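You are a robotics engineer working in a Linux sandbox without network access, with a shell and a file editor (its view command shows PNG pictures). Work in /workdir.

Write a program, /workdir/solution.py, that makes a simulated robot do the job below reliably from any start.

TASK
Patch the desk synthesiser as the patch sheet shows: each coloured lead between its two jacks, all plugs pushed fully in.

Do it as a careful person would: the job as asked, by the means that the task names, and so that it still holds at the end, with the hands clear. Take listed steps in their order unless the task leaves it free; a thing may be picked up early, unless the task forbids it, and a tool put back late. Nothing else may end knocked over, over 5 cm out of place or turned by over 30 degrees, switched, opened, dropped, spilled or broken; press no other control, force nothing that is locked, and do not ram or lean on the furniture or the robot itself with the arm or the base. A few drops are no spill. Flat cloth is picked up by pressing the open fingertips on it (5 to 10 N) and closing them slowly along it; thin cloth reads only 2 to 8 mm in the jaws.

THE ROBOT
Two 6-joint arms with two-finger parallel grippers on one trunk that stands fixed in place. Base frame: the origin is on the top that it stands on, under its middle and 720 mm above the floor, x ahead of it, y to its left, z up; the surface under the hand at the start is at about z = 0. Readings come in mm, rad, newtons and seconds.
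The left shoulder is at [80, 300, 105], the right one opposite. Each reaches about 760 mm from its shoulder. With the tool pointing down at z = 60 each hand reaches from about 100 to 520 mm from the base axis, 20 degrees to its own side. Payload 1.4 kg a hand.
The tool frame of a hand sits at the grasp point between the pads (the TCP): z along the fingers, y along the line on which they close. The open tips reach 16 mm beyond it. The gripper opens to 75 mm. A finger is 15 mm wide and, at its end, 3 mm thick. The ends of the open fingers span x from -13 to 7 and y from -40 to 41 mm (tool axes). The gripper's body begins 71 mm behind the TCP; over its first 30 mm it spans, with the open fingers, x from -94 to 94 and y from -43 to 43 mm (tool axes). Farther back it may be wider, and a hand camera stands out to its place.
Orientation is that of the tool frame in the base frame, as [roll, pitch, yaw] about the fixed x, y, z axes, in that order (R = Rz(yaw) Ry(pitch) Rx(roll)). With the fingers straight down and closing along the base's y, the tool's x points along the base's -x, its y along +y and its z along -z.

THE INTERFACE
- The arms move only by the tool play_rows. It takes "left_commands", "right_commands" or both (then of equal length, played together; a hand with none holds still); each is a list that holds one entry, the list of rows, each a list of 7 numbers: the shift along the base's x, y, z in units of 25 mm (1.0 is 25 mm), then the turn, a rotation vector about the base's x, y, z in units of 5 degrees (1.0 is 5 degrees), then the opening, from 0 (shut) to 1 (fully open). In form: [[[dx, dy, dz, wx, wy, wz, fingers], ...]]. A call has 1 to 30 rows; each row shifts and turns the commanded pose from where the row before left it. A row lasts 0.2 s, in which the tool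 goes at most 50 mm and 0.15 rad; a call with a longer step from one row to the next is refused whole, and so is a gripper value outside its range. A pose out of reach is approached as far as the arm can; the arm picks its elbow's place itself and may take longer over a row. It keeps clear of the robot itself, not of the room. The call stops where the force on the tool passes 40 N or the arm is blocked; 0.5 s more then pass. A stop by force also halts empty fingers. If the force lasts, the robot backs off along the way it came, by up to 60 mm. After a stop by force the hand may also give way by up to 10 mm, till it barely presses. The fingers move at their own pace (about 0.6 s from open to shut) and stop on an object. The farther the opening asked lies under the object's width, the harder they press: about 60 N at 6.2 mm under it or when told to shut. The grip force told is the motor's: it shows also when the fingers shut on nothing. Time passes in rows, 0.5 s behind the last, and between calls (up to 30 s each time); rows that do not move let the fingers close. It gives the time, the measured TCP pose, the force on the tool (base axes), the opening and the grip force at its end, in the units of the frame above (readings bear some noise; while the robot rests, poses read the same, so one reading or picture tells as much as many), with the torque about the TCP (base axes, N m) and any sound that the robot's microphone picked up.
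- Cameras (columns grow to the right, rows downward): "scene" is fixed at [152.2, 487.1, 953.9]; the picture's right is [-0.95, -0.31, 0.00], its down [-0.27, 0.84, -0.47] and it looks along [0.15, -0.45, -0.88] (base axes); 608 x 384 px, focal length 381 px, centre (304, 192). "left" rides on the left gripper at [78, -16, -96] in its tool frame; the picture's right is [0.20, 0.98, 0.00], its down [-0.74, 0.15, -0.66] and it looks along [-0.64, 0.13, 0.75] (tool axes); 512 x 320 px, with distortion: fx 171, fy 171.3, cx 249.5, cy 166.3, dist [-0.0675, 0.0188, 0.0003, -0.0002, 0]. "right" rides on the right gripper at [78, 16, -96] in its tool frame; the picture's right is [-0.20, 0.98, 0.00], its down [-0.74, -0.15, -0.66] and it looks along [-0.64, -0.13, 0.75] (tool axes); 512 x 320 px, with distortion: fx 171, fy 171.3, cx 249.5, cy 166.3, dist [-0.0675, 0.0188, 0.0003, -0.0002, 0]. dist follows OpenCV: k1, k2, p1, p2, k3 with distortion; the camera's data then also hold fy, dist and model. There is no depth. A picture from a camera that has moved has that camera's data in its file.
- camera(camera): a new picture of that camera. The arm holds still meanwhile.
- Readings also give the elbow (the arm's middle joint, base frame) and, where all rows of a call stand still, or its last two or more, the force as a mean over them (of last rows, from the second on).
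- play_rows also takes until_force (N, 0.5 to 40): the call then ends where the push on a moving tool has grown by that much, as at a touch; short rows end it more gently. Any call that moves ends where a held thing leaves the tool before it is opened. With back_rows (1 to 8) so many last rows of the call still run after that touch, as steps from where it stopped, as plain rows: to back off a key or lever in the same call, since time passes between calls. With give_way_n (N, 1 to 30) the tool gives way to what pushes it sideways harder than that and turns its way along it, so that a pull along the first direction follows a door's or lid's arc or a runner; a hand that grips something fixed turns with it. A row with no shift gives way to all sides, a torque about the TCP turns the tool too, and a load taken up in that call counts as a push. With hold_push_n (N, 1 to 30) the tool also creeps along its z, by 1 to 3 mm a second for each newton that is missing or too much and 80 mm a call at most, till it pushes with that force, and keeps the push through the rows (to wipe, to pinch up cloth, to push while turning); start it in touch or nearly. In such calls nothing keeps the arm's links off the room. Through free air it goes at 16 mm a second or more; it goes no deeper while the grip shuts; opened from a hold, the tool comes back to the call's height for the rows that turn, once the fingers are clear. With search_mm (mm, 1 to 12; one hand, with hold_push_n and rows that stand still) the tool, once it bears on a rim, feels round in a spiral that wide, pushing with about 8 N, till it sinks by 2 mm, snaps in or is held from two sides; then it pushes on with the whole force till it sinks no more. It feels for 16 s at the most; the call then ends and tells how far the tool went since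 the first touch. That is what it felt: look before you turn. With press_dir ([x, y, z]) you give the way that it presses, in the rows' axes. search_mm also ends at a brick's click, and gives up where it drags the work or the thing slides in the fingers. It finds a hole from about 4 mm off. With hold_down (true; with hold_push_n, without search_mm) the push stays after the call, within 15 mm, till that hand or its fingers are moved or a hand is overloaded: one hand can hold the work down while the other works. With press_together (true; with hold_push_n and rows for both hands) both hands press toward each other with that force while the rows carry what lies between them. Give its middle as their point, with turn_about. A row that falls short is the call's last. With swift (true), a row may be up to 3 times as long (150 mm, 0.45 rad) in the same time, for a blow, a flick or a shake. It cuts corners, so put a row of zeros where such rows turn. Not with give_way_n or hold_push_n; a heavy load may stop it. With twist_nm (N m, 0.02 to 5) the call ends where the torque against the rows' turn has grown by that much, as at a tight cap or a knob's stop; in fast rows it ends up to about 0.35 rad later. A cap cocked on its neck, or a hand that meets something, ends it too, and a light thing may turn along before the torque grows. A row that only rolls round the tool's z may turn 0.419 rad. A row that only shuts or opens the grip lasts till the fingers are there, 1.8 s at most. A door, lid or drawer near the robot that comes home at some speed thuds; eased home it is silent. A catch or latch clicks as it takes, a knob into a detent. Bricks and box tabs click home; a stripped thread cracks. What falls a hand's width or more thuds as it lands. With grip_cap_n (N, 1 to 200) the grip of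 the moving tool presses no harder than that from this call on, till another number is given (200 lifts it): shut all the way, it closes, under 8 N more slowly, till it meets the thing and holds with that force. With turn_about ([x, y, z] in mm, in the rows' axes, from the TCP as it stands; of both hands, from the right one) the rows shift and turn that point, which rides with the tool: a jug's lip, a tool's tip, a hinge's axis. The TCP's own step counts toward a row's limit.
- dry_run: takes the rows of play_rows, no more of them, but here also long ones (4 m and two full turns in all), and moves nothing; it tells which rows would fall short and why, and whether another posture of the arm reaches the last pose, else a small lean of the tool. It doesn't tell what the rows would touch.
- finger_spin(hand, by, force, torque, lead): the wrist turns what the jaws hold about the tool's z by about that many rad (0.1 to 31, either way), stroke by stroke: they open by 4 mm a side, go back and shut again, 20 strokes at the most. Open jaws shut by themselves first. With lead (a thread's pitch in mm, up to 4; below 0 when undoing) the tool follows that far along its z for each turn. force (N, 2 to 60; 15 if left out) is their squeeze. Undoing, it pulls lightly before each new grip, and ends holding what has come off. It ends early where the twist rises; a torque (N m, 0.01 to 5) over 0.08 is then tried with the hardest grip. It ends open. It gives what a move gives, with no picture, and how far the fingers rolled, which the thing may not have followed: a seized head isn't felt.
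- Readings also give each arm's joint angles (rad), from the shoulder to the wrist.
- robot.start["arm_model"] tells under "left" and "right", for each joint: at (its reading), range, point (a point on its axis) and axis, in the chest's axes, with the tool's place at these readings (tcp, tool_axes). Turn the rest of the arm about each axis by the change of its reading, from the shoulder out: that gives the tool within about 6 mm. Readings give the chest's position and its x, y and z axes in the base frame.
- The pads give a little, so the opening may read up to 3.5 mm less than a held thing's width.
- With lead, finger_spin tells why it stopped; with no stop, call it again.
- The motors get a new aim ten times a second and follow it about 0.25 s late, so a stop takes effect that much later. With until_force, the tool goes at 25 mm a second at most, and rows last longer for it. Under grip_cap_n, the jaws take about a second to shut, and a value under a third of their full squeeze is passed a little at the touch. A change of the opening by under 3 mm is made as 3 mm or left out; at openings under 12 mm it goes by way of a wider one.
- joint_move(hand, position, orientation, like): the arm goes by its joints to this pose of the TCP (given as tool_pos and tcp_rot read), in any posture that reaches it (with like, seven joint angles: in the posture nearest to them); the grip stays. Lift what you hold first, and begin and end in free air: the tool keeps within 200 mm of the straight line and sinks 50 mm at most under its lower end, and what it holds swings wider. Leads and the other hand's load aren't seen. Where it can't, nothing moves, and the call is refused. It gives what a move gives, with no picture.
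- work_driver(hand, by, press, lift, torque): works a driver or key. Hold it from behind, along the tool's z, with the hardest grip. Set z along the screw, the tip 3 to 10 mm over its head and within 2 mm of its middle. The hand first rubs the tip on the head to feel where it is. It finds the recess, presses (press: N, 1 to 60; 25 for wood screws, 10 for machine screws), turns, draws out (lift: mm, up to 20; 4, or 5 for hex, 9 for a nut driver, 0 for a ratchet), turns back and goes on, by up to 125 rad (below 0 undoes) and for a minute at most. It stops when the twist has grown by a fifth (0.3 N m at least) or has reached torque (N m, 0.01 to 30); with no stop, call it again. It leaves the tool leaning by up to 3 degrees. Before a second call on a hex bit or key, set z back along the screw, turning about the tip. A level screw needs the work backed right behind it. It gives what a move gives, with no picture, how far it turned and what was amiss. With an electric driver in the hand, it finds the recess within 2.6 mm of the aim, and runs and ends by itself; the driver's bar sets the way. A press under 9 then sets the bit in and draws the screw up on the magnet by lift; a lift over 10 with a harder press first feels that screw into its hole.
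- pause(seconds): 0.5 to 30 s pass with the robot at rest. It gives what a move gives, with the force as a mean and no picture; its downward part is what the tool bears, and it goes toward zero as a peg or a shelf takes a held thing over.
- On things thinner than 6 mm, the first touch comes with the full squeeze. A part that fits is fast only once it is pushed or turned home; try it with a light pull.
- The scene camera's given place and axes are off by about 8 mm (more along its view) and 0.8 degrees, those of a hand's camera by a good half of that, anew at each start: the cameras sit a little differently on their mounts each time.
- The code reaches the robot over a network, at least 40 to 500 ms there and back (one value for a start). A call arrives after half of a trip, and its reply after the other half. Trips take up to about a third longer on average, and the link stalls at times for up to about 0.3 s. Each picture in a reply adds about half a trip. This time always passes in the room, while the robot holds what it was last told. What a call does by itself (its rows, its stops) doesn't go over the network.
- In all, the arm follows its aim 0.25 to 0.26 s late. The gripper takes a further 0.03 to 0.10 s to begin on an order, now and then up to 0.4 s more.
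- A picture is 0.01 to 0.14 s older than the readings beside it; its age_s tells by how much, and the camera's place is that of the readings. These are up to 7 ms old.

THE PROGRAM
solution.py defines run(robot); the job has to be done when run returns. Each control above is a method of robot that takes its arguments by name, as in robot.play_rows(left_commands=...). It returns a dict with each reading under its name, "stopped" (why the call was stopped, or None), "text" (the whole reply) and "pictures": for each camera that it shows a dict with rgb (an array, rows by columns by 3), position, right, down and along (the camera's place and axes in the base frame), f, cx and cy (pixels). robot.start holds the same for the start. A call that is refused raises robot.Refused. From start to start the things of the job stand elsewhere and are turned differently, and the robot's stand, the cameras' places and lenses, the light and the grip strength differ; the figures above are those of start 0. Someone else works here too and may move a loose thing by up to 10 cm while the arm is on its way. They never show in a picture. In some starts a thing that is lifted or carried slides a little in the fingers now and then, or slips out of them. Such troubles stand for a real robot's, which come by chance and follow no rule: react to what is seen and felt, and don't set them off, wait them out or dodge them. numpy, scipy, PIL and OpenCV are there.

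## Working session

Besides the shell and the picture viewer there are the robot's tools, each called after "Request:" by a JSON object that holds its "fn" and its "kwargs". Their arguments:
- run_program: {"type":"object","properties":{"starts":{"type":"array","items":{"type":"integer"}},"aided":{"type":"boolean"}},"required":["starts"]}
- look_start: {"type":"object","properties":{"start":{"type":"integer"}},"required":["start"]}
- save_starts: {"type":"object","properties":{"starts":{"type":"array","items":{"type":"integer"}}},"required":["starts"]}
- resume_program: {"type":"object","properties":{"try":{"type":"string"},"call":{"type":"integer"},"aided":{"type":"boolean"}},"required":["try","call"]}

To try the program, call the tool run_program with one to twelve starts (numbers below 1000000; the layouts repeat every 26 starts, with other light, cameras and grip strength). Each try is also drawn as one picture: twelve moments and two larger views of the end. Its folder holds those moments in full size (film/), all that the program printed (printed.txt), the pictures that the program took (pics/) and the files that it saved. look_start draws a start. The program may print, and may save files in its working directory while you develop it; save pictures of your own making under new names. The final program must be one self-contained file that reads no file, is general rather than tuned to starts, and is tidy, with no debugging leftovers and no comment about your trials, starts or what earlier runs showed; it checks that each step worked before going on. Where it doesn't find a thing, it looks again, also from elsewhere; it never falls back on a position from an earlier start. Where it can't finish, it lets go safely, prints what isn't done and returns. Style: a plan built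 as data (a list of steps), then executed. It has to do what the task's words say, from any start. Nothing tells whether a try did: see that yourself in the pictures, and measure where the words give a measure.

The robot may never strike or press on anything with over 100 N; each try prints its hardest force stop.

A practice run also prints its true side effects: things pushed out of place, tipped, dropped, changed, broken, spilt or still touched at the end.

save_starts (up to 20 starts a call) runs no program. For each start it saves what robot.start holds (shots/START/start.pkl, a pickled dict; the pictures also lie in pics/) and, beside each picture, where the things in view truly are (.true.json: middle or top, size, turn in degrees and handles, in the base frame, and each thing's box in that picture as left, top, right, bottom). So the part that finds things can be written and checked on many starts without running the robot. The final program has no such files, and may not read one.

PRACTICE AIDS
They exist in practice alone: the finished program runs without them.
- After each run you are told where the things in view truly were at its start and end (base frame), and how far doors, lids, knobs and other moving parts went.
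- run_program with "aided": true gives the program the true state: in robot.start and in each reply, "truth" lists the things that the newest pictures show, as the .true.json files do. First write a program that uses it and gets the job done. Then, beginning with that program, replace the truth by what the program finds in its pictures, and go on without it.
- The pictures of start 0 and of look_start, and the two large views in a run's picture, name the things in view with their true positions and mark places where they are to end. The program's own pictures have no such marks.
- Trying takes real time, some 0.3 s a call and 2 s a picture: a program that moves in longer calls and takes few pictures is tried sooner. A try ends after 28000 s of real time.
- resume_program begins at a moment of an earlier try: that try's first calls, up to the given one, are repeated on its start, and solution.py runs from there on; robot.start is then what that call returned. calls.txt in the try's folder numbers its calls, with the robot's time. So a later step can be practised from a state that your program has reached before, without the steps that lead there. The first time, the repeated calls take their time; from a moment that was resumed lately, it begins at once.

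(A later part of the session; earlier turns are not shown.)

```bash
cd /workdir; ls; ls src exp; wc -l src/*.py; cat mk.sh; cat exp/devlog.py
```

```text
__pycache__
exp
geo.py
lib.py
mk.sh
mont.py
pics
runs
shots
solution.py
src
src_014
start0
tmp
exp:
blocked.py
body.py
cal1.py
cal2.py
cal3.py
col.py
det.py
devlog.py
dry.py
fing.py
first.sh
fitpanel.py
foc.py
fric.py
gather.py
head.py
holds.py
holds2.py
hyst.py
kin.py
layouts.py
mount1.py
multi.py
off2.py
offline.py
ov.py
plugdim.py
pokes.py
ps.py
push.py
reach.py
reg1.py
replay.py
rows.py
sh1.py
sh2.py
show.py
side.py
stats.py
stiff.py
tr.py

src:
00_head.py
10_geometry.py
20_panel.py
30_fingers.py
40_plugs.py
45_sheet.py
50_chain.py
60_arm.py
70_bench.py
75_insertion.py
80_job.py
90_run.py
   13 src/00_head.py
  120 src/10_geometry.py
  140 src/20_panel.py
   29 src/30_fingers.py
  156 src/40_plugs.py
   42 src/45_sheet.py
   61 src/50_chain.py
  179 src/60_arm.py
  154 src/70_bench.py
   83 src/75_insertion.py
  492 src/80_job.py
   47 src/90_run.py
 1516 total
#!/bin/bash
# dev build: mk.sh [experiment]
cd /workdir; python3 - "$@" <<'P'
import glob,sys
parts=[open(f).read().strip('\n') for f in sorted(glob.glob('src/*.py'))+sys.argv[1:]+['exp/devlog.py']]
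open('solution.py','w').write('\n\n\n'.join(parts)+'\n')
P
python3 -m py_compile solution.py
import pickle as _pickle, time as _time, traceback as _tb
class _Log:
    def __init__(s,robot):
        s._r=robot; s.start=robot.start; s.Refused=robot.Refused; s.log=[('start',{},robot.start)]
    def __getattr__(s,name):
        def f(**k):
            r=getattr(s._r,name)(**k); s.log.append((name,k,r)); return r
        return f
_LOG=None
_OUT=[]
def dbg(*a): _OUT.append(' '.join(str(y) for y in ['[%d]'%(len(_LOG.log)-1)]+[np.round(x,2) if isinstance(x,(np.ndarray,float,np.floating)) else x for x in a]))
_print=print
def print(*a):
    dbg('PRINT',*a); _print(*a)
def note(kind,**k): _LOG.log[-1][2].setdefault('notes',[]).append((kind,k))
_run=run
def run(robot):
    global _LOG
    np.set_printoptions(linewidth=200,suppress=True)
    _LOG=_Log(robot); t=_time.time()
    try: _run(_LOG)
    except Exception: _tb.print_exc(file=__import__('sys').stdout)
    finally:
        open('dbg.txt','w').write('\n'.join(_OUT)+'\n'); _pickle.dump(_LOG.log,open('log.pkl','wb')); print('calls',len(_LOG.log),'real %.0f s'%(_time.time()-t),'cpu %.0f'%_time.process_time())
```

```bash
cd /workdir; cat src/00_head.py src/10_geometry.py src/20_panel.py
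```

```text
"""Patches the desk synthesiser as its patch sheet shows."""

import math
from collections import Counter, namedtuple
from functools import lru_cache
from itertools import product

import cv2
import numpy as np
from PIL import Image, ImageDraw, ImageFont
from scipy import ndimage
from scipy.optimize import least_squares, minimize
from scipy.spatial.transform import Rotation
# ---------------------------------------------------------------- geometry

def pose(rotation=None, position=(0, 0, 0)):
    """A rigid placement as a 4 x 4 matrix."""
    matrix = np.eye(4)
    if rotation is not None:
        matrix[:3, :3] = rotation
    matrix[:3, 3] = position
    return matrix


def nudge(twist):
    """The placement of a shift (mm) and a rotation vector (rad)."""
    return pose(cv2.Rodrigues(np.array(twist[3:], float))[0], twist[:3])


def twist_of(matrix):
    return np.r_[matrix[:3, 3], Rotation.from_matrix(matrix[:3, :3]).as_rotvec()]


def turn_between(first, second):
    """The rotation vector, in the outer frame, that turns one placement into the other."""
    return cv2.Rodrigues(second[:3, :3] @ first[:3, :3].T)[0].ravel()


def inverse(matrix):
    return pose(matrix[:3, :3].T, -matrix[:3, :3].T @ matrix[:3, 3])


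def carry(matrix, points):
    return np.asarray(points, float) @ matrix[:3, :3].T + matrix[:3, 3]


def unit(vector):
    return np.asarray(vector, float) / np.linalg.norm(vector, axis=-1, keepdims=True)


def apart(first, second):
    return float(np.linalg.norm(first[:3, 3] - second[:3, 3]))


def about_z(degrees):
    return Rotation.from_euler("z", degrees, degrees=True).as_matrix()


def wrap(degrees):
    return (degrees + 180) % 360 - 180


def heading_of(direction):
    return math.degrees(math.atan2(direction[1], direction[0]))


def hand_axes(heading, lean, roll=0):
    """Tool axes: fingers down, their tips leaning toward the heading, rolled about it (degrees)."""
    turn = Rotation.from_euler("ZXY", [heading, roll, -lean], degrees=True)
    return turn.as_matrix() @ np.diag([-1.0, 1.0, -1.0])


def hand_pose(x, y, z, heading, lean, roll=0):
    return pose(hand_axes(heading, lean, roll), (x, y, z))


def moved(matrix, shift):
    return pose(None, shift) @ matrix


def at_height(matrix, z):
    return moved(matrix, (0, 0, z - matrix[2, 3]))


def on_desk(matrix):
    return pose(about_z(heading_of(matrix[:3, 0])), (*matrix[:2, 3], 0))


class View:
    """A picture with its lens. Points are given in the camera's own frame."""

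    def __init__(self, picture):
        self.rgb = np.ascontiguousarray(picture["rgb"], np.uint8)
        self.size = np.array(self.rgb.shape[1::-1])
        self.focal = np.array([picture["f"], picture.get("fy", picture["f"])], float)
        self.centre = np.array([picture["cx"], picture["cy"]], float)
        self.dist = np.array(picture.get("dist", np.zeros(5)), float)
        axes = np.column_stack([picture["right"], picture["down"], picture["along"]])
        self.told = pose(Rotation.from_matrix(axes).as_matrix(), picture["position"])
        self.log_grey = np.log(cv2.cvtColor(self.rgb, cv2.COLOR_RGB2GRAY).astype(np.float32) + 8)

    def project(self, points):
        depth = np.maximum(points[..., 2], 1.0)
        x, y = np.clip(points[..., 0] / depth, -4, 4), np.clip(points[..., 1] / depth, -4, 4)
        k1, k2, p1, p2, k3 = self.dist
        r = x * x + y * y
        gain = 1 + r * (k1 + r * (k2 + r * k3))
        bent = np.stack([x * gain + 2 * p1 * x * y + p2 * (r + 2 * x * x),
                         y * gain + p1 * (r + 2 * y * y) + 2 * p2 * x * y], -1)
        return bent * self.focal + self.centre

    def rays(self, pixels):
        lens = np.array([[self.focal[0], 0, self.centre[0]], [0, self.focal[1], self.centre[1]], [0, 0, 1]])
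        flat = cv2.undistortPointsIter(np.asarray(pixels, float).reshape(-1, 1, 2), lens, self.dist, None, None,
                                       (cv2.TERM_CRITERIA_COUNT, 20, 0)).reshape(-1, 2)
        return unit(np.column_stack([flat, np.ones(len(flat))]))

    def inside(self, pixels, margin=1):
        return np.all((pixels >= margin) & (pixels <= self.size - 1 - margin), -1)

    def sample(self, image, points):
        """The image's values at a grid of points, and which of the points it shows."""
        pixels = self.project(points).astype(np.float32)
        values = cv2.remap(image, pixels, None, cv2.INTER_LINEAR, borderMode=cv2.BORDER_REPLICATE)
        return values, self.inside(pixels) & (points[..., 2] > 1)


def blur(image, sigma):
    return cv2.GaussianBlur(image, (0, 0), sigma)


def ramp(values, low, high):
    return np.clip((values - low) / (high - low), 0, 1)
# ---------------------------------------------------------------- the front panel and the sheet's diagram of it
# Frame of either print: origin under the middle of the row of jacks, x into it, y to the left, z up along it.

JACK_PITCH, JACK_HEIGHT = 32.0, 30.0
CASE_HALF_WIDTH, CASE_DEPTH, CASE_HEIGHT = 212.0, 135.0, 72.0
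MODULES = (("SEQUENCER", ("PITCH", "GATE")), ("OSCILLATOR", ("PITCH", "RAMP", "PULSE")),
           ("FILTER", ("IN", "CUTOFF", "OUT")), ("ENVELOPE", ("GATE", "OUT")), ("AMPLIFIER", ("IN", "LEVEL")))
JACK_NAMES = [f"{module} {label}" for module, labels in MODULES for label in labels]
LABEL_SIZES = {"PITCH": (26, 6.3), "GATE": (26, 7), "RAMP": (26, 6.3), "PULSE": (25.7, 5.7), "IN": (10.5, 7.5),
               "CUTOFF": (26, 4.6), "OUT": (22.5, 7.6), "LEVEL": (26, 6)}
PRINT_HALF_WIDTH = 196

# Heights are counted from the row of jacks, sizes are (width, height), all in mm.
Print = namedtuple("Print", "top ink frame names_at name_sizes ring title")
PANEL = Print(58, 1, (-24.9, 25.9), -17.7, ((54.2, 6.2), (71.2, 8), (38.5, 8), (53.5, 7), (54, 7)), (8.8, 4, 130), None)
SHEET = Print(106, -1, (-12, 41.4), 31.4, ((56, 6.3), (86.4, 9.5), (50, 9.5), (56, 7), (56, 7)), (14, 8, 200),
              ("PATCH SHEET:", 91, 60, (200, 20.5)))

Fit = namedtuple("Fit", "camera support information")


def jack_point(index):
    return np.array([0.0, (5.5 - index) * JACK_PITCH, JACK_HEIGHT])


@lru_cache(None)
def draw_print(kind, cell):
    """The lettering, frames and jack rings, drawn with square cells of the given size (mm)."""
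    scale = 8
    canvas = Image.new("L", (2 * PRINT_HALF_WIDTH * scale, kind.top * scale))
    pen = ImageDraw.Draw(canvas)
    font = ImageFont.load_default(96)

    def box(y, z, size):
        column, row = (PRINT_HALF_WIDTH - y) * scale, (kind.top - JACK_HEIGHT - z) * scale
        return [round(column - size[0] * scale / 2), round(row - size[1] * scale / 2),
                round(column + size[0] * scale / 2) - 1, round(row + size[1] * scale / 2) - 1]

    def write(words, y, z, size):
        letters = Image.new("L", (900, 140))
        ImageDraw.Draw(letters).text((10, 10), words, 255, font, stroke_width=3)
        left, top, right, bottom = box(y, z, size)
        canvas.paste(letters.crop(letters.getbbox()).resize((right - left + 1, bottom - top + 1)), (left, top))

    first = 0
    for (module, labels), name_size in zip(MODULES, kind.name_sizes):
        middle = jack_point(first + (len(labels) - 1) / 2)[1]
        frame_size = len(labels) * JACK_PITCH - 1.8, kind.frame[1] - kind.frame[0]
        pen.rounded_rectangle(box(middle, sum(kind.frame) / 2, frame_size), 12, None, 255, 6)
        write(module, middle, kind.names_at, name_size)
        for index, label in enumerate(labels, first):
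            y = jack_point(index)[1]
            write(label, y, 17.3, LABEL_SIZES[label])
            pen.ellipse(box(y, 0, [kind.ring[0]] * 2), kind.ring[2])
            pen.ellipse(box(y, 0, [kind.ring[1]] * 2), 0)
        first += len(labels)
    if kind.title:
        write(*kind.title)
    size = (round(2 * PRINT_HALF_WIDTH / cell), round(kind.top / cell))
    return cv2.resize(np.asarray(canvas, np.float32) * kind.ink / 255, size, interpolation=cv2.INTER_AREA)


def print_grid(kind, cell, more_y=0, more_z=0):
    """The points that belong to the cells of draw_print, with a margin (mm)."""
    y = np.arange(PRINT_HALF_WIDTH + more_y - cell / 2, -PRINT_HALF_WIDTH - more_y, -cell)
    z = np.arange(kind.top + more_z - cell / 2, -more_z, -cell)
    return np.stack(np.broadcast_arrays(0.0, y[None, :], z[:, None]), -1)


def detail(image, sigma):
    return blur(image, sigma) - blur(image, 2 * sigma + 2)


def slide_print(kind, view, camera, reach_y, reach_z):
    """Slides the print over the picture. Gives the best match and the camera's pose moved to suit it."""
    cell = 2
    seen, shown = view.sample(view.log_grey, carry(inverse(camera), print_grid(kind, cell, reach_y, reach_z)))
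    seen = detail(seen, 0.8) * shown
    seen /= np.sqrt(blur(seen * seen, 4)) + 0.04
    scores = cv2.matchTemplate(seen, detail(draw_print(kind, cell), 0.8), cv2.TM_CCOEFF_NORMED)
    _, best, _, (column, row) = cv2.minMaxLoc(scores)
    return best, pose(None, (0, column * cell - reach_y, row * cell - reach_z)) @ camera


def fit_print(kind, view, camera):
    """Refines the camera's pose in the print's frame by laying the print over the picture.

    Parts that a hand or a lead hides match badly and get no weight. support is the share that matched.
    """
    start = camera
    prior = np.diag(np.repeat([15, 0.06], 3) ** -2.0)
    for sigma in (3.0, 2.0, 1.3, 0.9):
        cell = 2 if sigma > 2.5 else 1
        grid = print_grid(kind, cell)
        model = detail(draw_print(kind, cell), sigma / cell)
        slope_z, slope_y = (-slope / cell for slope in np.gradient(model))
        window = (3 + 1.5 * sigma) / cell
        model_power = blur(model * model, window) + 1e-4
        for _ in range(6):
            local = carry(inverse(camera), grid)
            seen, shown = view.sample(view.log_grey, local)
            seen = detail(seen, sigma / cell)
            shared, power = blur(seen * model, window), blur(seen * seen, window) + 1e-4
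            match = shared / np.sqrt(model_power * power)
            gain = shared / model_power
            trust = ramp(match, 0.35, 0.7) ** 2 * (blur(shown.astype(np.float32), 2) > 0.98)
            sight = grid - camera[:3, 3]
            pixel_area = np.linalg.norm(sight, axis=-1) * local[..., 2] ** 2 / abs(camera[0, 3]) / view.focal[0] ** 2
            weight = trust / (power * (1.05 - match ** 2)) * cell ** 2 / (30 * (sigma ** 2 + pixel_area))
            along = np.stack([-(slope_y * sight[..., 1] + slope_z * sight[..., 2]) / sight[..., 0],
                              slope_y, slope_z], -1) * gain[..., None]
            along = along @ camera[:3, :3]
            jacobian = np.concatenate([along, np.cross(local, along)], -1).reshape(-1, 6)
            weighted = jacobian * weight.reshape(-1, 1)
            information = weighted.T @ jacobian
            pull = weighted.T @ (seen - gain * model).ravel() - prior @ twist_of(inverse(start) @ camera)
            camera = camera @ nudge(np.linalg.solve(information + prior, pull))
    return Fit(camera, float((trust * model_power).sum() / model_power.sum()), information)


def search_print(kind, view, camera, place, reach, turn, tilt):
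    """Finds a print within reach (mm), turn and tilt (degrees) of the place it is thought at, or gives None."""
    slide = 2 * round(reach / 2) + 10, 2 * round(2 * tilt + reach * abs(place[0, 2]) / 2) + 10

    def attempt(depth, yaw, roll):
        moved = pose(Rotation.from_euler("xz", [roll, yaw], degrees=True).as_matrix(), (depth, 0, 0))
        return *slide_print(kind, view, moved @ inverse(place) @ camera, *slide), depth, yaw, roll

    def spread(half, step):
        return np.arange(-round(half / step), round(half / step) + 1) * step

    ranked = sorted((attempt(depth, yaw, roll) for depth in spread(reach, 12) for yaw in spread(turn, 4)
                     for roll in spread(tilt, 3)), key=lambda found: -found[0])
    for _, _, depth, yaw, roll in ranked[:4]:
        finer = (attempt(depth + more, yaw + swing, roll + rock)
                 for more in (-5, 0, 5) for swing in (-2, 0, 2) for rock in (-1.5, 0, 1.5))
        fit = fit_print(kind, view, max(finer, key=lambda found: found[0])[1])
        if fit.support > 0.33:
            return fit
    return None
```

```bash
cd /workdir; cat src/60_arm.py src/70_bench.py
```

```text
# ---------------------------------------------------------------- moving an arm

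class Trouble(Exception):
    """A step did not work."""


# What the readings may be off by (mm, rad).
ERROR_SPREAD = np.r_[0.012, 0.015, 0.015, 0.05, 0.05, 0.05,  # each joint's zero
                     [0.004] * 3, [0.01] * 3,                # its sag per N m
                     4, 4, 7, [0.008] * 3,                   # the camera's place on the hand
                     10, 4, 3, 0.008, 0.015, 0.001,          # the arm's foot
                     3, 2, 3]                                # the hand's place on the wrist

Sighting = namedtuple("Sighting", "view joints camera")


class Arm:
    """One arm with its hand and camera. Poses are true poses, as far as the calibration knows them."""

    def __init__(self, robot, side):
        start = robot.start
        self.robot, self.side = robot, side
        self.outward = 1 if side == "left" else -1
        self.chain = Chain(start["arm_model"][side], pose(np.array(start["chest axes"]).T, start["chest position"]))
        self.errors = np.zeros(len(ERROR_SPREAD))
        self.tips, self.fits = [], []
        self.take(start)
        self.aim, self.slack = self.reading, np.eye(4)
        self.fingers = min(self.opening, FULL_OPENING)
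        self.told_mount = inverse(self.reading) @ View(start["pictures"][side]).told

    def take(self, reply):
        side = self.side
        self.reading = pose(Rotation.from_euler("xyz", reply[f"{side}_tcp_rot"]).as_matrix(), reply[f"{side}_tool_pos"])
        self.joints = self.joints_at(self.reading, np.array(reply[f"{side}_joint angles"])[self.chain.used])
        self.opening = reply[f"{side}_opening"]
        self.force = np.array(reply[f"{side}_wrist_force"], float)

    def joints_at(self, reading, guess):
        joints = self.chain.solve(reading, guess)
        return guess if joints is None else joints

    def joint_errors(self, joints):
        return self.errors[:6] + self.errors[6:12] * self.chain.weight(joints)

    def true_pose(self, joints):
        return self.foot @ self.chain.forward(joints + self.joint_errors(joints)) @ pose(None, self.errors[24:])

    @property
    def foot(self):
        return pose(None, self.chain.points[0]) @ nudge(self.errors[18:24]) @ pose(None, -self.chain.points[0])

    @property
    def mount(self):
        return self.told_mount @ nudge(self.errors[12:18])

    @property
    def tool(self):
        return self.true_pose(self.joints)

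    def joints_for(self, goal):
        """The joint readings at which the tool truly has the given pose, or None."""
        guess = self.chain.rest.copy()
        bearing = heading_of(carry(goal, (0, 0, -130)) - self.chain.points[0])
        guess[0], guess[5] = math.radians(-bearing), math.radians(wrap(bearing + 90 - heading_of(goal[:3, 1])))
        joints = self.chain.solve(inverse(self.foot) @ goal @ pose(None, -self.errors[24:]), guess)
        return None if joints is None else joints - self.joint_errors(joints - self.joint_errors(joints))

    def reaches(self, *goals):
        """Whether the poses leave room in the joints, and between the camera and the arm's own foot."""
        for goal in goals:
            camera = carry(goal @ self.told_mount, (0, 0, 0)) - self.chain.points[0]
            if camera[2] < 135 and math.hypot(*camera[:2]) < 104 or self.chain.room(self.joints_for(goal)) < 0.1:
                return False
        return True

    def reading_for(self, goal):
        joints = self.joints_for(goal)
        if self.chain.room(joints) < 0:
            raise Trouble(f"the {self.side} hand can't reach {np.round(goal[:3, 3])}")
        return self.chain.forward(joints)

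    def play(self, aims):
        """Leads the commanded pose through the given ones, a row each. Gives the sounds heard."""
        heard = ""
        for first in range(0, len(aims), 30):
            path = [self.aim] + aims[first:first + 30]
            rows = [[*((aim[:3, 3] - last[:3, 3]) / 25).tolist(), *(np.degrees(turn_between(last, aim)) / 5).tolist(),
                     float(self.fingers / FULL_OPENING)] for last, aim in zip(path, path[1:])]
            try:
                reply = self.robot.play_rows(**{f"{self.side}_commands": [rows]})
            except self.robot.Refused as refusal:
                raise Trouble(f"a move of the {self.side} arm was refused: {refusal}") from refusal
            self.take(reply)
            self.aim = self.reading if reply["stopped"] else path[-1]
            heard += str(reply.get("heard") or "")
            if reply["stopped"]:
                raise Trouble(f"the {self.side} arm was stopped: {reply['stopped']}")
        return heard

    def lead_through(self, aims, step):
        """Plays straight stretches from aim to aim, at the given length (mm) a row."""
        path = [self.aim]
        for aim in aims:
            last = path[-1]
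            shift, turn = aim[:3, 3] - last[:3, 3], turn_between(last, aim)
            count = max(1, math.ceil(np.linalg.norm(shift) / step), math.ceil(np.linalg.norm(turn) / 0.12))
            path += [pose(cv2.Rodrigues(turn * part)[0] @ last[:3, :3], last[:3, 3] + shift * part)
                     for part in np.arange(1, count + 1) / count]
        return self.play(path[1:] + path[-1:] * 2)

    def travel(self, *goals, step=35):
        """Goes through free air by way of the given poses. Wide turns go the way round that the joints allow."""
        aims, joints = [self.aim], self.joints
        for goal in goals:
            aim, joints, before = self.reading_for(goal), self.joints_for(goal), joints
            if np.linalg.norm(turn_between(aims[-1], aim)) > 1.2:
                aims.append(pose(self.chain.forward((before + joints) / 2)[:3, :3], (aims[-1] + aim)[:3, 3] / 2))
            aims.append(aim)
        self.lead_through(aims[1:], step)
        if np.linalg.norm(self.aim[:3, 3] - self.reading[:3, 3]) > 20:
            self.aim = self.reading
            raise Trouble(f"the {self.side} arm fell short of {np.round(goals[-1][:3, 3])}")

    def shift(self, goal, step=8):
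        """Moves the command by what the tool lacks to the goal."""
        self.lead_through([self.reading_for(goal) @ inverse(self.reading) @ self.aim], step)

    def pressing(self, goal, force, at):
        """The command, beyond the goal, at which the soft joints rest at the goal and put a force through a point."""
        joints = self.joints_for(goal)
        if joints is None:
            raise Trouble(f"the {self.side} hand can't press there")
        return self.chain.forward(joints + self.chain.torques(joints, force, at) / JOINT_STIFFNESS) @ self.slack

    def note_slack(self):
        """Remembers how far the hand rests from its command, so that pressing starts without a jump."""
        self.slack = inverse(self.reading) @ self.aim

    def grip(self, opening):
        self.fingers = opening
        self.play([self.aim] * 2)

    def look(self):
        view = View(self.robot.camera(camera=self.side)["pictures"][self.side])
        return Sighting(view, self.joints, self.tool @ self.mount)


def calibrate(arms, panel):
    """Fits the arms' errors to their views of the panel and of their fingertips.

    Gives the panel's pose and the largest misfit of a view (in units of its expected scatter).
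    """
    scatter = np.diag(np.repeat([0.7, 0.004], 3) ** 2)
    views = [(arm, joints, inverse(fit.camera),
              np.linalg.inv(np.linalg.cholesky(np.linalg.inv(fit.information + np.eye(6) * 1e-4) + scatter)))
             for arm in arms for joints, fit in arm.fits]
    spread = np.r_[100, 100, 0.3, np.tile(ERROR_SPREAD, len(arms))]

    def placed(values):
        return panel @ nudge([values[0], values[1], 0, 0, 0, values[2]])

    def misfit(scaled):
        values = scaled * spread
        for arm, errors in zip(arms, np.split(values[3:], len(arms))):
            arm.errors = errors
        to_panel = inverse(placed(values))
        parts = [whiten @ twist_of(seen @ to_panel @ arm.true_pose(joints) @ arm.mount)
                 for arm, joints, seen, whiten in views]
        for arm in arms:
            for view, point, pixel in arm.tips:
                off = (view.project(carry(inverse(arm.mount), point)) - pixel) / 0.4
                parts.append(off / (1 + off @ off / 9) ** 0.4)
        return np.concatenate(parts + [scaled])

    best = least_squares(misfit, np.r_[0, 0, 0, np.concatenate([arm.errors for arm in arms])] / spread,
                         method="lm", ftol=1e-3).x
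    worst = np.linalg.norm(misfit(best)[:6 * len(views)].reshape(-1, 6), axis=1).max(initial=0)
    return placed(best * spread), worst
# ---------------------------------------------------------------- getting to know the bench

def hand_points(opening):
    """Points on the outside of the fingers, the gripper's body and the camera (tool frame)."""
    fingers = [(x, side * (opening / 2 + 3 + 9 * part), 16 - 76 * part) for part in np.linspace(0, 1, 7)
               for x in np.linspace(-4 - 46 * part, 7 + 20 * part, 3) for side in (1, -1)]
    body = [(x, y, z) for x in (-70, -20, 30) for y in (-43, 0, 43) for z in (-64, -105)]
    camera = [(x, y, -100) for x in (60, 92) for y in (-26, 0, 26)]
    return np.array(fingers + body + camera)


def box_distance(points, low, high):
    beyond = np.maximum(np.array(low) - points, points - np.array(high))
    return np.linalg.norm(np.maximum(beyond, 0), axis=-1) + np.minimum(beyond.max(-1), 0)


class Bench:
    """The two arms, where the synthesiser and the sheet stand, and what the sheet asks for."""

    def __init__(self, robot):
        self.arms = [Arm(robot, side) for side in ("left", "right")]
        self.panel = pose(None, (335, 0, 0))
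        self.sheet = None
        self.patch = {}
        self.high_views = []
        self.busy = None

    def case_distance(self, points):
        return box_distance(carry(inverse(self.panel), points), (-2, -CASE_HALF_WIDTH, -50),
                            (CASE_DEPTH, CASE_HALF_WIDTH, CASE_HEIGHT))

    def clearance(self, tool, opening):
        """How far (mm) the hand stays from the synthesiser and the sheet."""
        points = carry(tool, hand_points(opening))
        sheet = usual_sheet(self.panel) if self.sheet is None else self.sheet
        return min(self.case_distance(points).min(),
                   box_distance(carry(inverse(sheet), points), (-5, -215, -220), (150, 215, 115)).min())

    def rise(self, arm, height):
        """Lifts the hand straight up, leaning it as the wrist needs for that."""
        tool = arm.tool
        if tool[2, 3] < height - 10:
            heading = heading_of(tool[:3, 1]) - 90
            choices = [at_height(tool, height)] + [hand_pose(*tool[:2, 3], height, heading * part, 28) for part in (1, 0.5, 0)]
            arm.travel(next((choice for choice in choices if arm.reaches(choice)), choices[-1]))

    def park(self, arm):
        self.rise(arm, 120)
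        arm.travel(hand_pose(320, arm.outward * 320, 200, 0, 35))

    def use(self, arm):
        """Gets the other arm out of the way."""
        if self.busy not in (None, arm):
            self.park(self.busy)
        self.busy = arm

    def measure_fingers(self, arm):
        """Looks at the fingertips against the wall, which tells how the camera sits on the hand."""
        self.use(arm)
        for opening, y, z, heading in ((75, 260, 290, -5), (45, 190, 290, -10), (75, 300, 330, 0), (60, 200, 340, 10)):
            arm.fingers = opening
            arm.travel(hand_pose(390, arm.outward * y, z, arm.outward * heading, 76))
            sighting = arm.look()
            note('tips',opening=arm.opening)
            self.high_views.append((arm, sighting))
            for side in (1, -1):
                pixel = find_fingertip(sighting.view, arm.told_mount, side, arm.opening)
                if pixel is not None:
                    arm.tips.append((sighting.view, fingertip(side, arm.opening), pixel))
            if len(arm.tips) >= 4:
                return
        raise Trouble(f"the {arm.side} fingertips don't show")

    def find_panel(self, arm):
        """Searches for the panel from well above and before it. Gives the sighting and the fit."""
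        for x, y, heading in ((240, 110, 0), (220, 20, 0), (270, 170, -15), (190, 110, 0)):
            arm.travel(hand_pose(x, arm.outward * y, 140, arm.outward * heading, 45))
            sighting = arm.look()
            fit = search_print(PANEL, sighting.view, sighting.camera, self.panel, 120, 20, 9)
            if fit:
                return sighting, fit
        raise Trouble("the synthesiser's panel wasn't found")

    def measure_arm(self, arm):
        """Looks at the panel from several sides and learns from that how the arm's readings are off."""
        self.use(arm)
        arm.fingers, arm.fits, out = 30, [], arm.outward
        sighting, fit = self.find_panel(arm)
        views = [(-60, out * 150, 90, 0, 28), (-70, out * 220, 110, -out * 30, 28), (-70, out * 60, 110, out * 22, 22),
                 (-60, -out * 30, 80, 0, 35), (-100, out * 100, 110, 0, 40), (-50, out * 90, 120, -out * 15, 30)]
        while True:
            if fit:
                arm.fits.append((sighting.joints, fit))
                note('cal',fit=tuple(fit))
                self.panel, misfit = calibrate(self.arms, self.panel)
                dbg(arm.side,'cal',fit.support,misfit,twist_of(self.panel)*[1,1,1,57.3,57.3,57.3])
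                if misfit > 7:
                    raise Trouble("the views of the panel disagree")
            goals = [self.panel @ hand_pose(*view) for view in views]
            usable = [index for index, goal in enumerate(goals) if arm.reaches(goal)]
            if len(arm.fits) == 5 or not usable:
                break
            arm.travel(goals[usable[0]])
            del views[usable[0]]
            sighting = arm.look()
            fit = search_print(PANEL, sighting.view, sighting.camera, self.panel, 16, 4, 3)
        if len(arm.fits) < 3:
            raise Trouble(f"the {arm.side} camera saw the panel too seldom")

    def read_sheet(self):
        """Reads the diagram from the views taken so far, then from more places until they agree."""
        readings = []
        places = [(arm, hand_pose(x, arm.outward * y, z, -arm.outward * heading, 70))
                  for x, y, z, heading in ((20, 150, 290, 12), (0, 30, 300, 0), (60, 240, 300, 30), (-50, 100, 250, 5))
                  for arm in self.arms]
        views = list(self.high_views)
        while views or places:
            if views:
                arm, sighting = views.pop(0)
            else:
                arm, place = places.pop(0)
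                if not arm.reaches(self.panel @ place):
                    continue
                self.use(arm)
                self.rise(arm, 150)
                arm.travel(self.panel @ place)
                sighting = arm.look()
            camera = arm.true_pose(sighting.joints) @ arm.mount
            if self.sheet is None:
                fit = search_print(SHEET, sighting.view, camera, usual_sheet(self.panel), 130, 12, 0)
            else:
                fit = search_print(SHEET, sighting.view, camera, self.sheet, 12, 0, 0)
            self.sheet = camera @ inverse(fit.camera) if fit else None
            if fit:
                readings.append(read_diagram(sighting.view, fit.camera))
                dbg('sheet',fit.support,''.join((x or '?')[0] for x in readings[-1]))
                self.patch = agreed_patch(readings)
                if self.patch:
                    return
        raise Trouble("the patch sheet couldn't be read")

    def sight_panel(self, arm):
        """A picture and the panel's pose as this hand sees it from here. Follows a synthesiser that was moved."""
        sighting = arm.look()
        for reach, turn, tilt in ((5, 0, 0), (120, 20, 0)):
            fit = search_print(PANEL, sighting.view, sighting.camera, self.panel, reach, turn, tilt)
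            if fit:
                seen = sighting.camera @ inverse(fit.camera)
                note('panel',fit=tuple(fit),camera=sighting.camera)
                if apart(seen, self.panel) > 10 or np.linalg.norm(turn_between(seen, self.panel)) > 0.05:
                    dbg('panel moved',twist_of(inverse(self.panel)@seen),fit.support)
                    self.panel = on_desk(seen)
                return sighting, seen
        raise Trouble("the panel doesn't show")
```

```bash
cd /workdir; cat src/75_insertion.py; cat src/90_run.py
```

```text
# ---------------------------------------------------------------- a held plug at its jack

PIN_LENGTH, STAND_OFF = 14.0, 12.0
FLEX = 0.3  # mm per N by which the hand gives way unread


def jack_place(jack, depth, roll=0, aside=(0, 0)):
    """The place, in the panel frame, of a plug whose tip is so deep in a jack."""
    return nudge([*(jack_point(jack) + (depth - PLUG_TIP, *aside)), math.radians(roll), 0, 0])


def likeliest_hole(misses):
    """Where to aim next (mm to the left and up), given where the tip was aimed and came to rest in each miss."""
    steps = np.arange(-7, 7.1, 0.5)
    spots = np.stack(np.meshgrid(steps, steps, indexing="ij"), -1)
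    odds = (1 + np.sum((spots / (1.4, 2.2)) ** 2, -1)) ** -2
    for miss in misses:
        for spot, doubt in zip(miss, (0.4, 0.08)):
            odds *= doubt + (1 - doubt) * ramp(np.linalg.norm(spots - spot, axis=-1), 1.2, 2.4)
    return spots[np.unravel_index(blur(odds, 2.4).argmax(), odds.shape)]


class Insertion:
    """Aims and pushes a held plug. Depths are those of the pin's tip, counted from the panel's face."""

    def __init__(self, arm, held, jack, roll, panel):
        self.arm, self.held, self.jack, self.roll, self.panel = arm, held, jack, roll, panel
        self.aside = np.zeros(2)
        self.force = 0

    def tip(self, panel=None):
        to_panel = inverse(self.panel if panel is None else panel)
        return carry(to_panel @ self.arm.tool @ self.held, (PLUG_TIP, 0, 0)) - jack_point(self.jack)

    def goal(self, depth):
        return self.panel @ jack_place(self.jack, depth, self.roll, self.aside) @ inverse(self.held)

    def clear_of(self, tool):
        """The hand's pose with the open fingers drawn off the plug."""
        return moved(tool, (self.panel @ jack_place(self.jack, 0, self.roll))[:3, :3] @ (-6, 0, 25))

    def press(self, *stages):
        """Goes through stages of depth (mm) and push (N). Tells whether a snap was heard."""
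        mouth = carry(self.panel, jack_point(self.jack))
        self.force = stages[-1][1]
        aims = [self.arm.pressing(self.goal(depth), force * self.panel[:3, 0], mouth) for depth, force in stages]
        heard = self.arm.lead_through(aims, 8)
        dbg('press',np.array(stages[-1]),self.tip(),self.arm.force,heard)
        return "snap" in heard

    def poke(self, aside):
        """Lines the pin up, brings it to the panel without force, then pushes. Tells whether it snapped home."""
        self.aside = aside
        for _ in range(3):
            self.arm.shift(self.goal(-5))
            if np.linalg.norm(self.tip()[1:] - aside) < 1.2:
                break
        dbg('aimed',aside,self.tip())
        self.arm.note_slack()
        return self.press((3, 0), (3, 0), (9, 11), (15, 16))

    def push_home(self):
        """Pushes a plug that is in its jack harder and harder until it snaps."""
        return any(self.press((self.tip()[0] + 2, force)) for force in (15, 19, 23))

    def pull_out(self):
        """Pulls harder and harder until the plug is out. Tells whether it came."""
        for force in (8, 14, 20):
            self.press((self.tip()[0] - 4, -force))
            if self.tip()[0] < 3:
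                self.press((-STAND_OFF, 0))
                return True
        return False

    def ease(self, *depths):
        """Takes the force off without moving the plug, then draws back to the given depths."""
        self.press((self.tip()[0] - FLEX * self.force, 0), *((depth, 0) for depth in depths))

    def meet_panel(self, panel):
        """Corrects the plug's place in the fingers along the line of sight, knowing that its tip is on the panel."""
        sight = self.held[:3, 3] - self.arm.mount[:3, 3]
        inward = (inverse(panel) @ self.arm.tool)[0, :3]
        self.held = moved(self.held, -(self.tip(panel)[0] + 0.5) * sight / (inward @ sight))
# ---------------------------------------------------------------- the plan

Step = namedtuple("Step", "name action arguments")


def preparing_plan(job):
    plan = [Step(f"park the {arm.side} arm", job.park, (arm,)) for arm in job.arms]
    for arm in job.arms:
        plan += [Step(f"measure the {arm.side} fingers", job.measure_fingers, (arm,)),
                 Step(f"measure the {arm.side} arm", job.measure_arm, (arm,))]
    return plan + [Step("read the sheet", job.read_sheet, ()), Step("look over the desk", job.survey, ())]


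def patching_plan(job):
    """A step for each plug that isn't home yet."""
    return [Step(f"{colour} lead into {JACK_NAMES[jack]}", job.connect, (colour, jack))
            for colour, jack in job.connections()]


def attempt(job, step, tries=3):
    """Carries out a step, letting go and beginning anew after a trouble. Tells whether it worked."""
    for count in range(tries):
        try:
            dbg('STEP',step.name)
            if job.troubled:
                job.let_go()
            step.action(*step.arguments)
            return True
        except Trouble as trouble:
            print(f"{step.name}: {trouble}")
            job.troubled = True
    return False


def run(robot):
    job = Job(robot)
    undone = next(([step] for step in preparing_plan(job) if not attempt(job, step)), [])
    if not undone:
        for _ in range(3):
            for step in patching_plan(job) + [Step("check all plugs", job.check_all, ())]:
                attempt(job, step)
            undone = patching_plan(job)
            if not undone:
                break
    for arm in job.arms:
        attempt(job, Step(f"clear the {arm.side} hand", job.park, (arm,)))
    print("Not done: " + "; ".join(step.name for step in undone) if undone else "The synthesiser is patched.")
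```

```bash
cd /workdir; sed -n 1,250p src/80_job.py
```

```text
# ---------------------------------------------------------------- handling the leads

LEAN = 28.0                 # the fingers' lean that keeps them off the panel when a plug is home
GRIP_AHEAD = 8.0            # how far the plug's middle lies ahead of the TCP
GRIP_OPENING, PANEL_OPENING = 28.0, 24.0
HOVER, CARRY_HEIGHT = 55.0, 105.0
SURE_SCORE = 0.8
POKES = 5
CORD_BEND, CORD_SPAN = 150.0, 300.0  # from a plug to the bend of its cord, and to its other plug at the most
HOME_WITHIN = 2.5

Grasp = namedtuple("Grasp", "arm flipped lean roll")
Choice = namedtuple("Choice", "plug grasp jack")


def lowest_tip(tool, opening):
    return carry(tool, [fingertip(side, opening) for side in (1, -1)])[:, 2].min()


def grasp_pose(place, grasp):
    """The hand's pose with its fingertips on the desk, either side of a lying plug."""
    ahead = 0 if grasp.flipped else GRIP_AHEAD * grasp.lean / LEAN
    tool = pose(hand_axes(180 * grasp.flipped, grasp.lean), (-ahead, 0, 0))
    tool = at_height(tool, -PLUG_RADIUS - lowest_tip(tool, 0))
    tool = place @ nudge([0, 0, 0, math.radians(grasp.roll), 0, 0]) @ tool
    return moved(tool, (0, 0, -lowest_tip(tool, GRIP_OPENING)))


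USUAL_HOLD = inverse(grasp_pose(lying(0, 0, 0), Grasp(None, False, LEAN, 0))) @ lying(0, 0, 0)


def between_fingers(held):
    """A plug's place in the tool frame once the flat pads have lined it up."""
    axis = unit(held[:3, 0] * (1, 0, 1))
    across = np.array([0.0, np.sign(held[1, 1]), 0.0])
    return pose(np.column_stack([axis, across, np.cross(axis, across)]), held[:3, 3] * (1, 0, 1))


class Job(Bench):
    """Finds the plugs, and takes them to their jacks."""

    def __init__(self, robot):
        super().__init__(robot)
        self.loose = []
        self.seated = {}
        self.home = set()
        self.tried = []
        self.troubled = False

    # Finding plugs.

    def viewpoints(self):
        spots = ((-10, 320, 0), (110, 330, 0), (-80, 130, 0), (-90, 300, 35), (-170, 130, 0), (20, 360, 40), (-150, 220, -40))
        for arm in self.arms:
            for x, y, heading in spots:
                for lean, height in ((10, 140), (22, 140), (30, 120)):
                    goal = self.panel @ hand_pose(x, arm.outward * y, height, arm.outward * heading, lean)
                    if arm.reaches(goal) and self.clearance(goal, FULL_OPENING) > 20:
                        yield arm, goal
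                        break

    def is_loose(self, plug, camera):
        """False for what only seems to lie on the desk: a plug in its jack, or something on the case."""
        sight = unit(plug.place[:3, 3] - camera[:3, 3])
        for jack, colour in self.seated.items():
            offset = (self.panel @ jack_place(jack, PIN_LENGTH))[:3, 3] - camera[:3, 3]
            if colour == plug.colour and np.linalg.norm(np.cross(offset, sight)) < 14:
                return False
        return self.case_distance(plug.place[:3, 3]) > 0

    def spot_plugs(self, arm, colours, reach=300):
        """Looks from where the hand is, and updates what is known of the loose plugs."""
        sighting = arm.look()
        found = PlugPicture(sighting.view).find(sighting.camera, colours, arm.tool[:3, 3], reach)
        found = [plug for plug in found if self.is_loose(plug, sighting.camera)]
        note('plugs',found=[tuple(p) for p in found],camera=sighting.camera)
        dbg(arm.side,'sees',*['%s%.2f/%.2f(%d,%d,%d)'%(p.colour[0],p.score,p.clutter,*p.place[:2,3],heading_of(p.place[:3,0])) for p in found])
        for colour in colours:
            fresh = [plug for plug in found if plug.colour == colour and plug.score > SURE_SCORE]
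            older = [plug for plug in self.loose if plug.colour == colour
                     and all(apart(plug.place, other.place) > 20 for other in fresh)]
            count = 2 - list(self.seated.values()).count(colour)
            self.loose = [plug for plug in self.loose if plug.colour != colour] + (fresh + older)[:count]
        return found

    def look_from(self, arm, goal, colours):
        self.use(arm)
        self.rise(arm, CARRY_HEIGHT)
        arm.fingers = FULL_OPENING
        arm.travel(goal)
        return self.spot_plugs(arm, colours)

    def survey(self):
        """Looks over the desk until a plug of every colour is known."""
        viewpoints = list(self.viewpoints())
        per_arm = [[view for view in viewpoints if view[0] is arm] for arm in self.arms[::-1]]
        for arm, goal in [view for start in (0, 2) for views in per_arm for view in views[start:start + 2]]:
            if all(sum(plug.colour == colour for plug in self.loose) == 2 for colour in self.patch):
                return
            self.look_from(arm, goal, self.patch)

    def search(self, colour, jack):
        """Looks for a plug of the colour that can be taken, first where one was last seen. Gives the choice."""
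        hints = [plug.place for plug in self.loose if plug.colour == colour] or [self.panel @ jack_place(jack, -60)]
        viewpoints = sorted(self.viewpoints(), key=lambda view: apart(view[1] @ pose(None, (-20, 0, 100)), hints[0]))
        seen = []
        for arm, goal in viewpoints:
            found = self.look_from(arm, goal, [colour])
            choice = self.choose([plug for plug in found if plug.score > SURE_SCORE], jack)
            if choice:
                return choice
            seen += found
        choice = self.choose(seen, jack)
        if not choice:
            raise Trouble(f"no {colour} plug was found that a hand can take")
        return choice

    # Choosing how to take a plug.

    def jack_roll(self, arm, jack):
        """The least roll with which the hand can put a plug into the jack, or None."""
        for roll in (0, 10, -10, 20, -20, 30, -30):
            goals = [self.panel @ jack_place(jack, depth, roll) @ inverse(USUAL_HOLD) for depth in (-STAND_OFF, PIN_LENGTH + 25)]
            if arm.reaches(*goals, at_height(goals[0], CARRY_HEIGHT)):
                return roll
        return None

    def jack_for(self, arm, jack):
        """Where an arm takes a plug: to its jack, else to a spare one for the other arm to take over, else None."""
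        if self.jack_roll(arm, jack) is not None:
            return jack
        taken = set(self.seated).union(*self.patch.values())
        spares = sorted(set(range(len(JACK_NAMES))) - taken, key=lambda spare: abs(spare - jack))
        return next((spare for spare in spares if all(self.jack_roll(other, spare) is not None for other in self.arms)), None)

    def grasp_gap(self, place, grasp):
        """How far (mm) the hand stays from the case and the sheet in a grasp; 0 if the arm can't reach it."""
        poses = [moved(grasp_pose(place, grasp), (0, 0, up)) for up in (0, HOVER)]
        gap = min(self.clearance(tool, GRIP_OPENING) for tool in poses)
        return gap if gap > 1 and grasp.arm.reaches(*poses) else 0

    def choose(self, plugs, jack):
        """The plug and the grasp that promise the least trouble, or None."""
        choices = []
        for arm, plug in product(self.arms, plugs):
            target = self.jack_for(arm, jack)
            detour = abs(self.jack_roll(arm, jack)) / 25 if target == jack else 3
            earlier = [grasp for place, grasp in self.tried if apart(place, plug.place) < 15]
            for flipped, lean, roll in product((False, True), (LEAN, 14, 2), (0, 12, -12)):
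                grasp = Grasp(arm, flipped, lean, roll)
                gap = self.grasp_gap(plug.place, grasp)
                inserts = target is not None and lean == LEAN and not flipped
                cost = (10 * plug.clutter + 20 * max(SURE_SCORE - plug.score, 0) + len(earlier) + earlier.count(grasp)
                        + abs(roll) / 20 + max(0, 12 - gap) / 4 + 2 * flipped + (LEAN - lean) / 20
                        + (detour if inserts else 5) - arm.outward * plug.place[1, 3] / 1000)
                if gap:
                    choices.append((cost, Choice(plug, grasp, target if inserts else None)))
        return min(choices, key=lambda choice: choice[0])[1] if choices else None

    # Picking up and laying down.

    def touch_down(self, arm, goal):
        """Lowers the hand until the desk stops it."""
        arm.shift(moved(goal, (0, 0, 9)))
        arm.note_slack()
        for deeper in (7, 12):
            arm.lead_through([arm.reading_for(moved(goal, (0, 0, -deeper))) @ arm.slack], 5)
            if arm.tool[2, 3] - goal[2, 3] + deeper > 4:
                break
        dbg('touch',deeper,lowest_tip(arm.tool,arm.opening),arm.force)

    def pick(self, plug, grasp):
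        """Takes a plug off the desk. Gives its place in the tool frame, or None if it no longer lies there."""
        arm, colour = grasp.arm, plug.colour
        self.tried.append((plug.place, grasp))
        self.use(arm)
        self.rise(arm, CARRY_HEIGHT)
        hover = moved(grasp_pose(plug.place, grasp), (0, 0, HOVER))
        arm.fingers = GRIP_OPENING
        arm.travel(*[goal for goal in (at_height(hover, CARRY_HEIGHT), hover) if arm.reaches(goal)])
        near = [other for other in self.spot_plugs(arm, [colour], 130) if apart(other.place, plug.place) < 15
                and other.place[:3, 0] @ plug.place[:3, 0] > 0.9]
        if not near:
            self.loose = [other for other in self.loose if apart(other.place, plug.place) > 15]
            return None
        place = near[0].place
        for _ in range(3):
            self.touch_down(arm, grasp_pose(place, grasp))
            sighting = arm.look()
            desk = lowest_tip(arm.tool, arm.opening)
            camera = moved(sighting.camera, (0, 0, -desk))
            seen = PlugPicture(sighting.view).fit_lying(colour, camera, (*place[:2, 3], heading_of(place[:3, 0])))
            note('down',found=[tuple(seen)],camera=camera)
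            place = seen.place if seen.score > 0.65 else place
            off = twist_of(inverse(grasp_pose(place, grasp)) @ moved(arm.tool, (0, 0, -desk)))
            slip = (arm.tool[:3, 3] - grasp_pose(place, grasp)[:3, 3]) @ place[:3, :3]
            dbg('down',seen.score,seen.clutter,slip,np.degrees(off[3:]),desk)
            if -3 < slip[0] < 3.5 and abs(slip[1]) < 4 and np.linalg.norm(off[3:]) < 0.14:
                break
            arm.shift(moved(arm.tool, (0, 0, 10)))
        place = moved(place, (0, 0, desk))
        arm.grip(0)
        self.loose = [other._replace(score=0) if other.colour == colour else other for other in self.loose
                      if other.colour != colour or apart(other.place, place) > 15]
        if not 9 < arm.opening < 13:
            raise Trouble(f"the fingers closed to {arm.opening} mm, not on the {colour} plug")
        return between_fingers(inverse(arm.tool) @ place)

    def tether(self, colour):
        """Where the cord leaves the colour's other plug, if that is in a jack. Else None."""
        return next((carry(self.panel, jack_point(jack) - (50, 0, 0))
                     for jack, other in self.seated.items() if other == colour), None)

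    def carry_by(self, arm, colour, route, step):
        """Carries a plug by way of those poses that the arm reaches, and to the last one in any case."""
        arm.travel(*[goal for goal in route[:-1] if arm.reaches(goal)], route[-1], step=step)
        if not 9 < arm.opening < 13:
            raise Trouble(f"the {colour} plug slipped out of the fingers")

    def lift(self, arm, plug):
        """Lifts a plug just taken. A cord that may lie on the case is hoisted until it hangs beside it."""
        colour, tether, start = plug.colour, self.tether(plug.colour), arm.tool
        slack = -plug.place[:3, 0] if tether is None else unit((tether - start[:3, 3]) * (1, 1, 0))
        lifted = moved(start, (0, 0, 45) + 8 * slack)
        self.carry_by(arm, colour, [lifted if arm.reaches(lifted) else moved(start, (0, 0, HOVER))], 12)
        ends = [plug] + [other for other in self.loose if other.colour == colour]
        cord = np.vstack([carry(end.place, np.outer(np.arange(60, 210, 20), (-1, 0, 0))) for end in ends])
        if tether is None and self.case_distance(cord).min() < -12:
            x, y, _ = carry(inverse(self.panel), start[:3, 3])
            y = math.copysign(max(abs(y), CASE_HALF_WIDTH + 80), y)
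            dbg('hoist',x,y)
            self.carry_by(arm, colour, [at_height(lifted, CARRY_HEIGHT), self.panel @ hand_pose(min(x, 90), y, 290, 0, 60),
                                        self.panel @ hand_pose(-40, y, 220, 0, 45),
                                        self.panel @ hand_pose(-55, y - math.copysign(30, y), CARRY_HEIGHT, 0, LEAN)], 18)

    def carry_to(self, arm, colour, goal):
        """Carries a plug to above a pose, round the case's corner where that is in the way."""
        self.rise(arm, 65)
        start = arm.tool
        here, there = carry(inverse(self.panel), [start[:3, 3], goal[:3, 3]])
        side = CASE_HALF_WIDTH + 50
        route = [at_height(goal, CARRY_HEIGHT)]
        if here[0] > -50 and abs(there[1]) < side:
            lane = carry(self.panel, (-50, np.clip(here[1], -side, side), CARRY_HEIGHT))
            route = [moved(at_height(start, CARRY_HEIGHT), 0.25 * (lane - start[:3, 3]) * (1, 1, 0)),
                     pose(goal[:3, :3], lane)] + route
        self.carry_by(arm, colour, route, 22)

    def laying_spots(self, here, plug):
        """Places for a held plug at which its cord trails behind it, with the heading that the cord favours."""
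```

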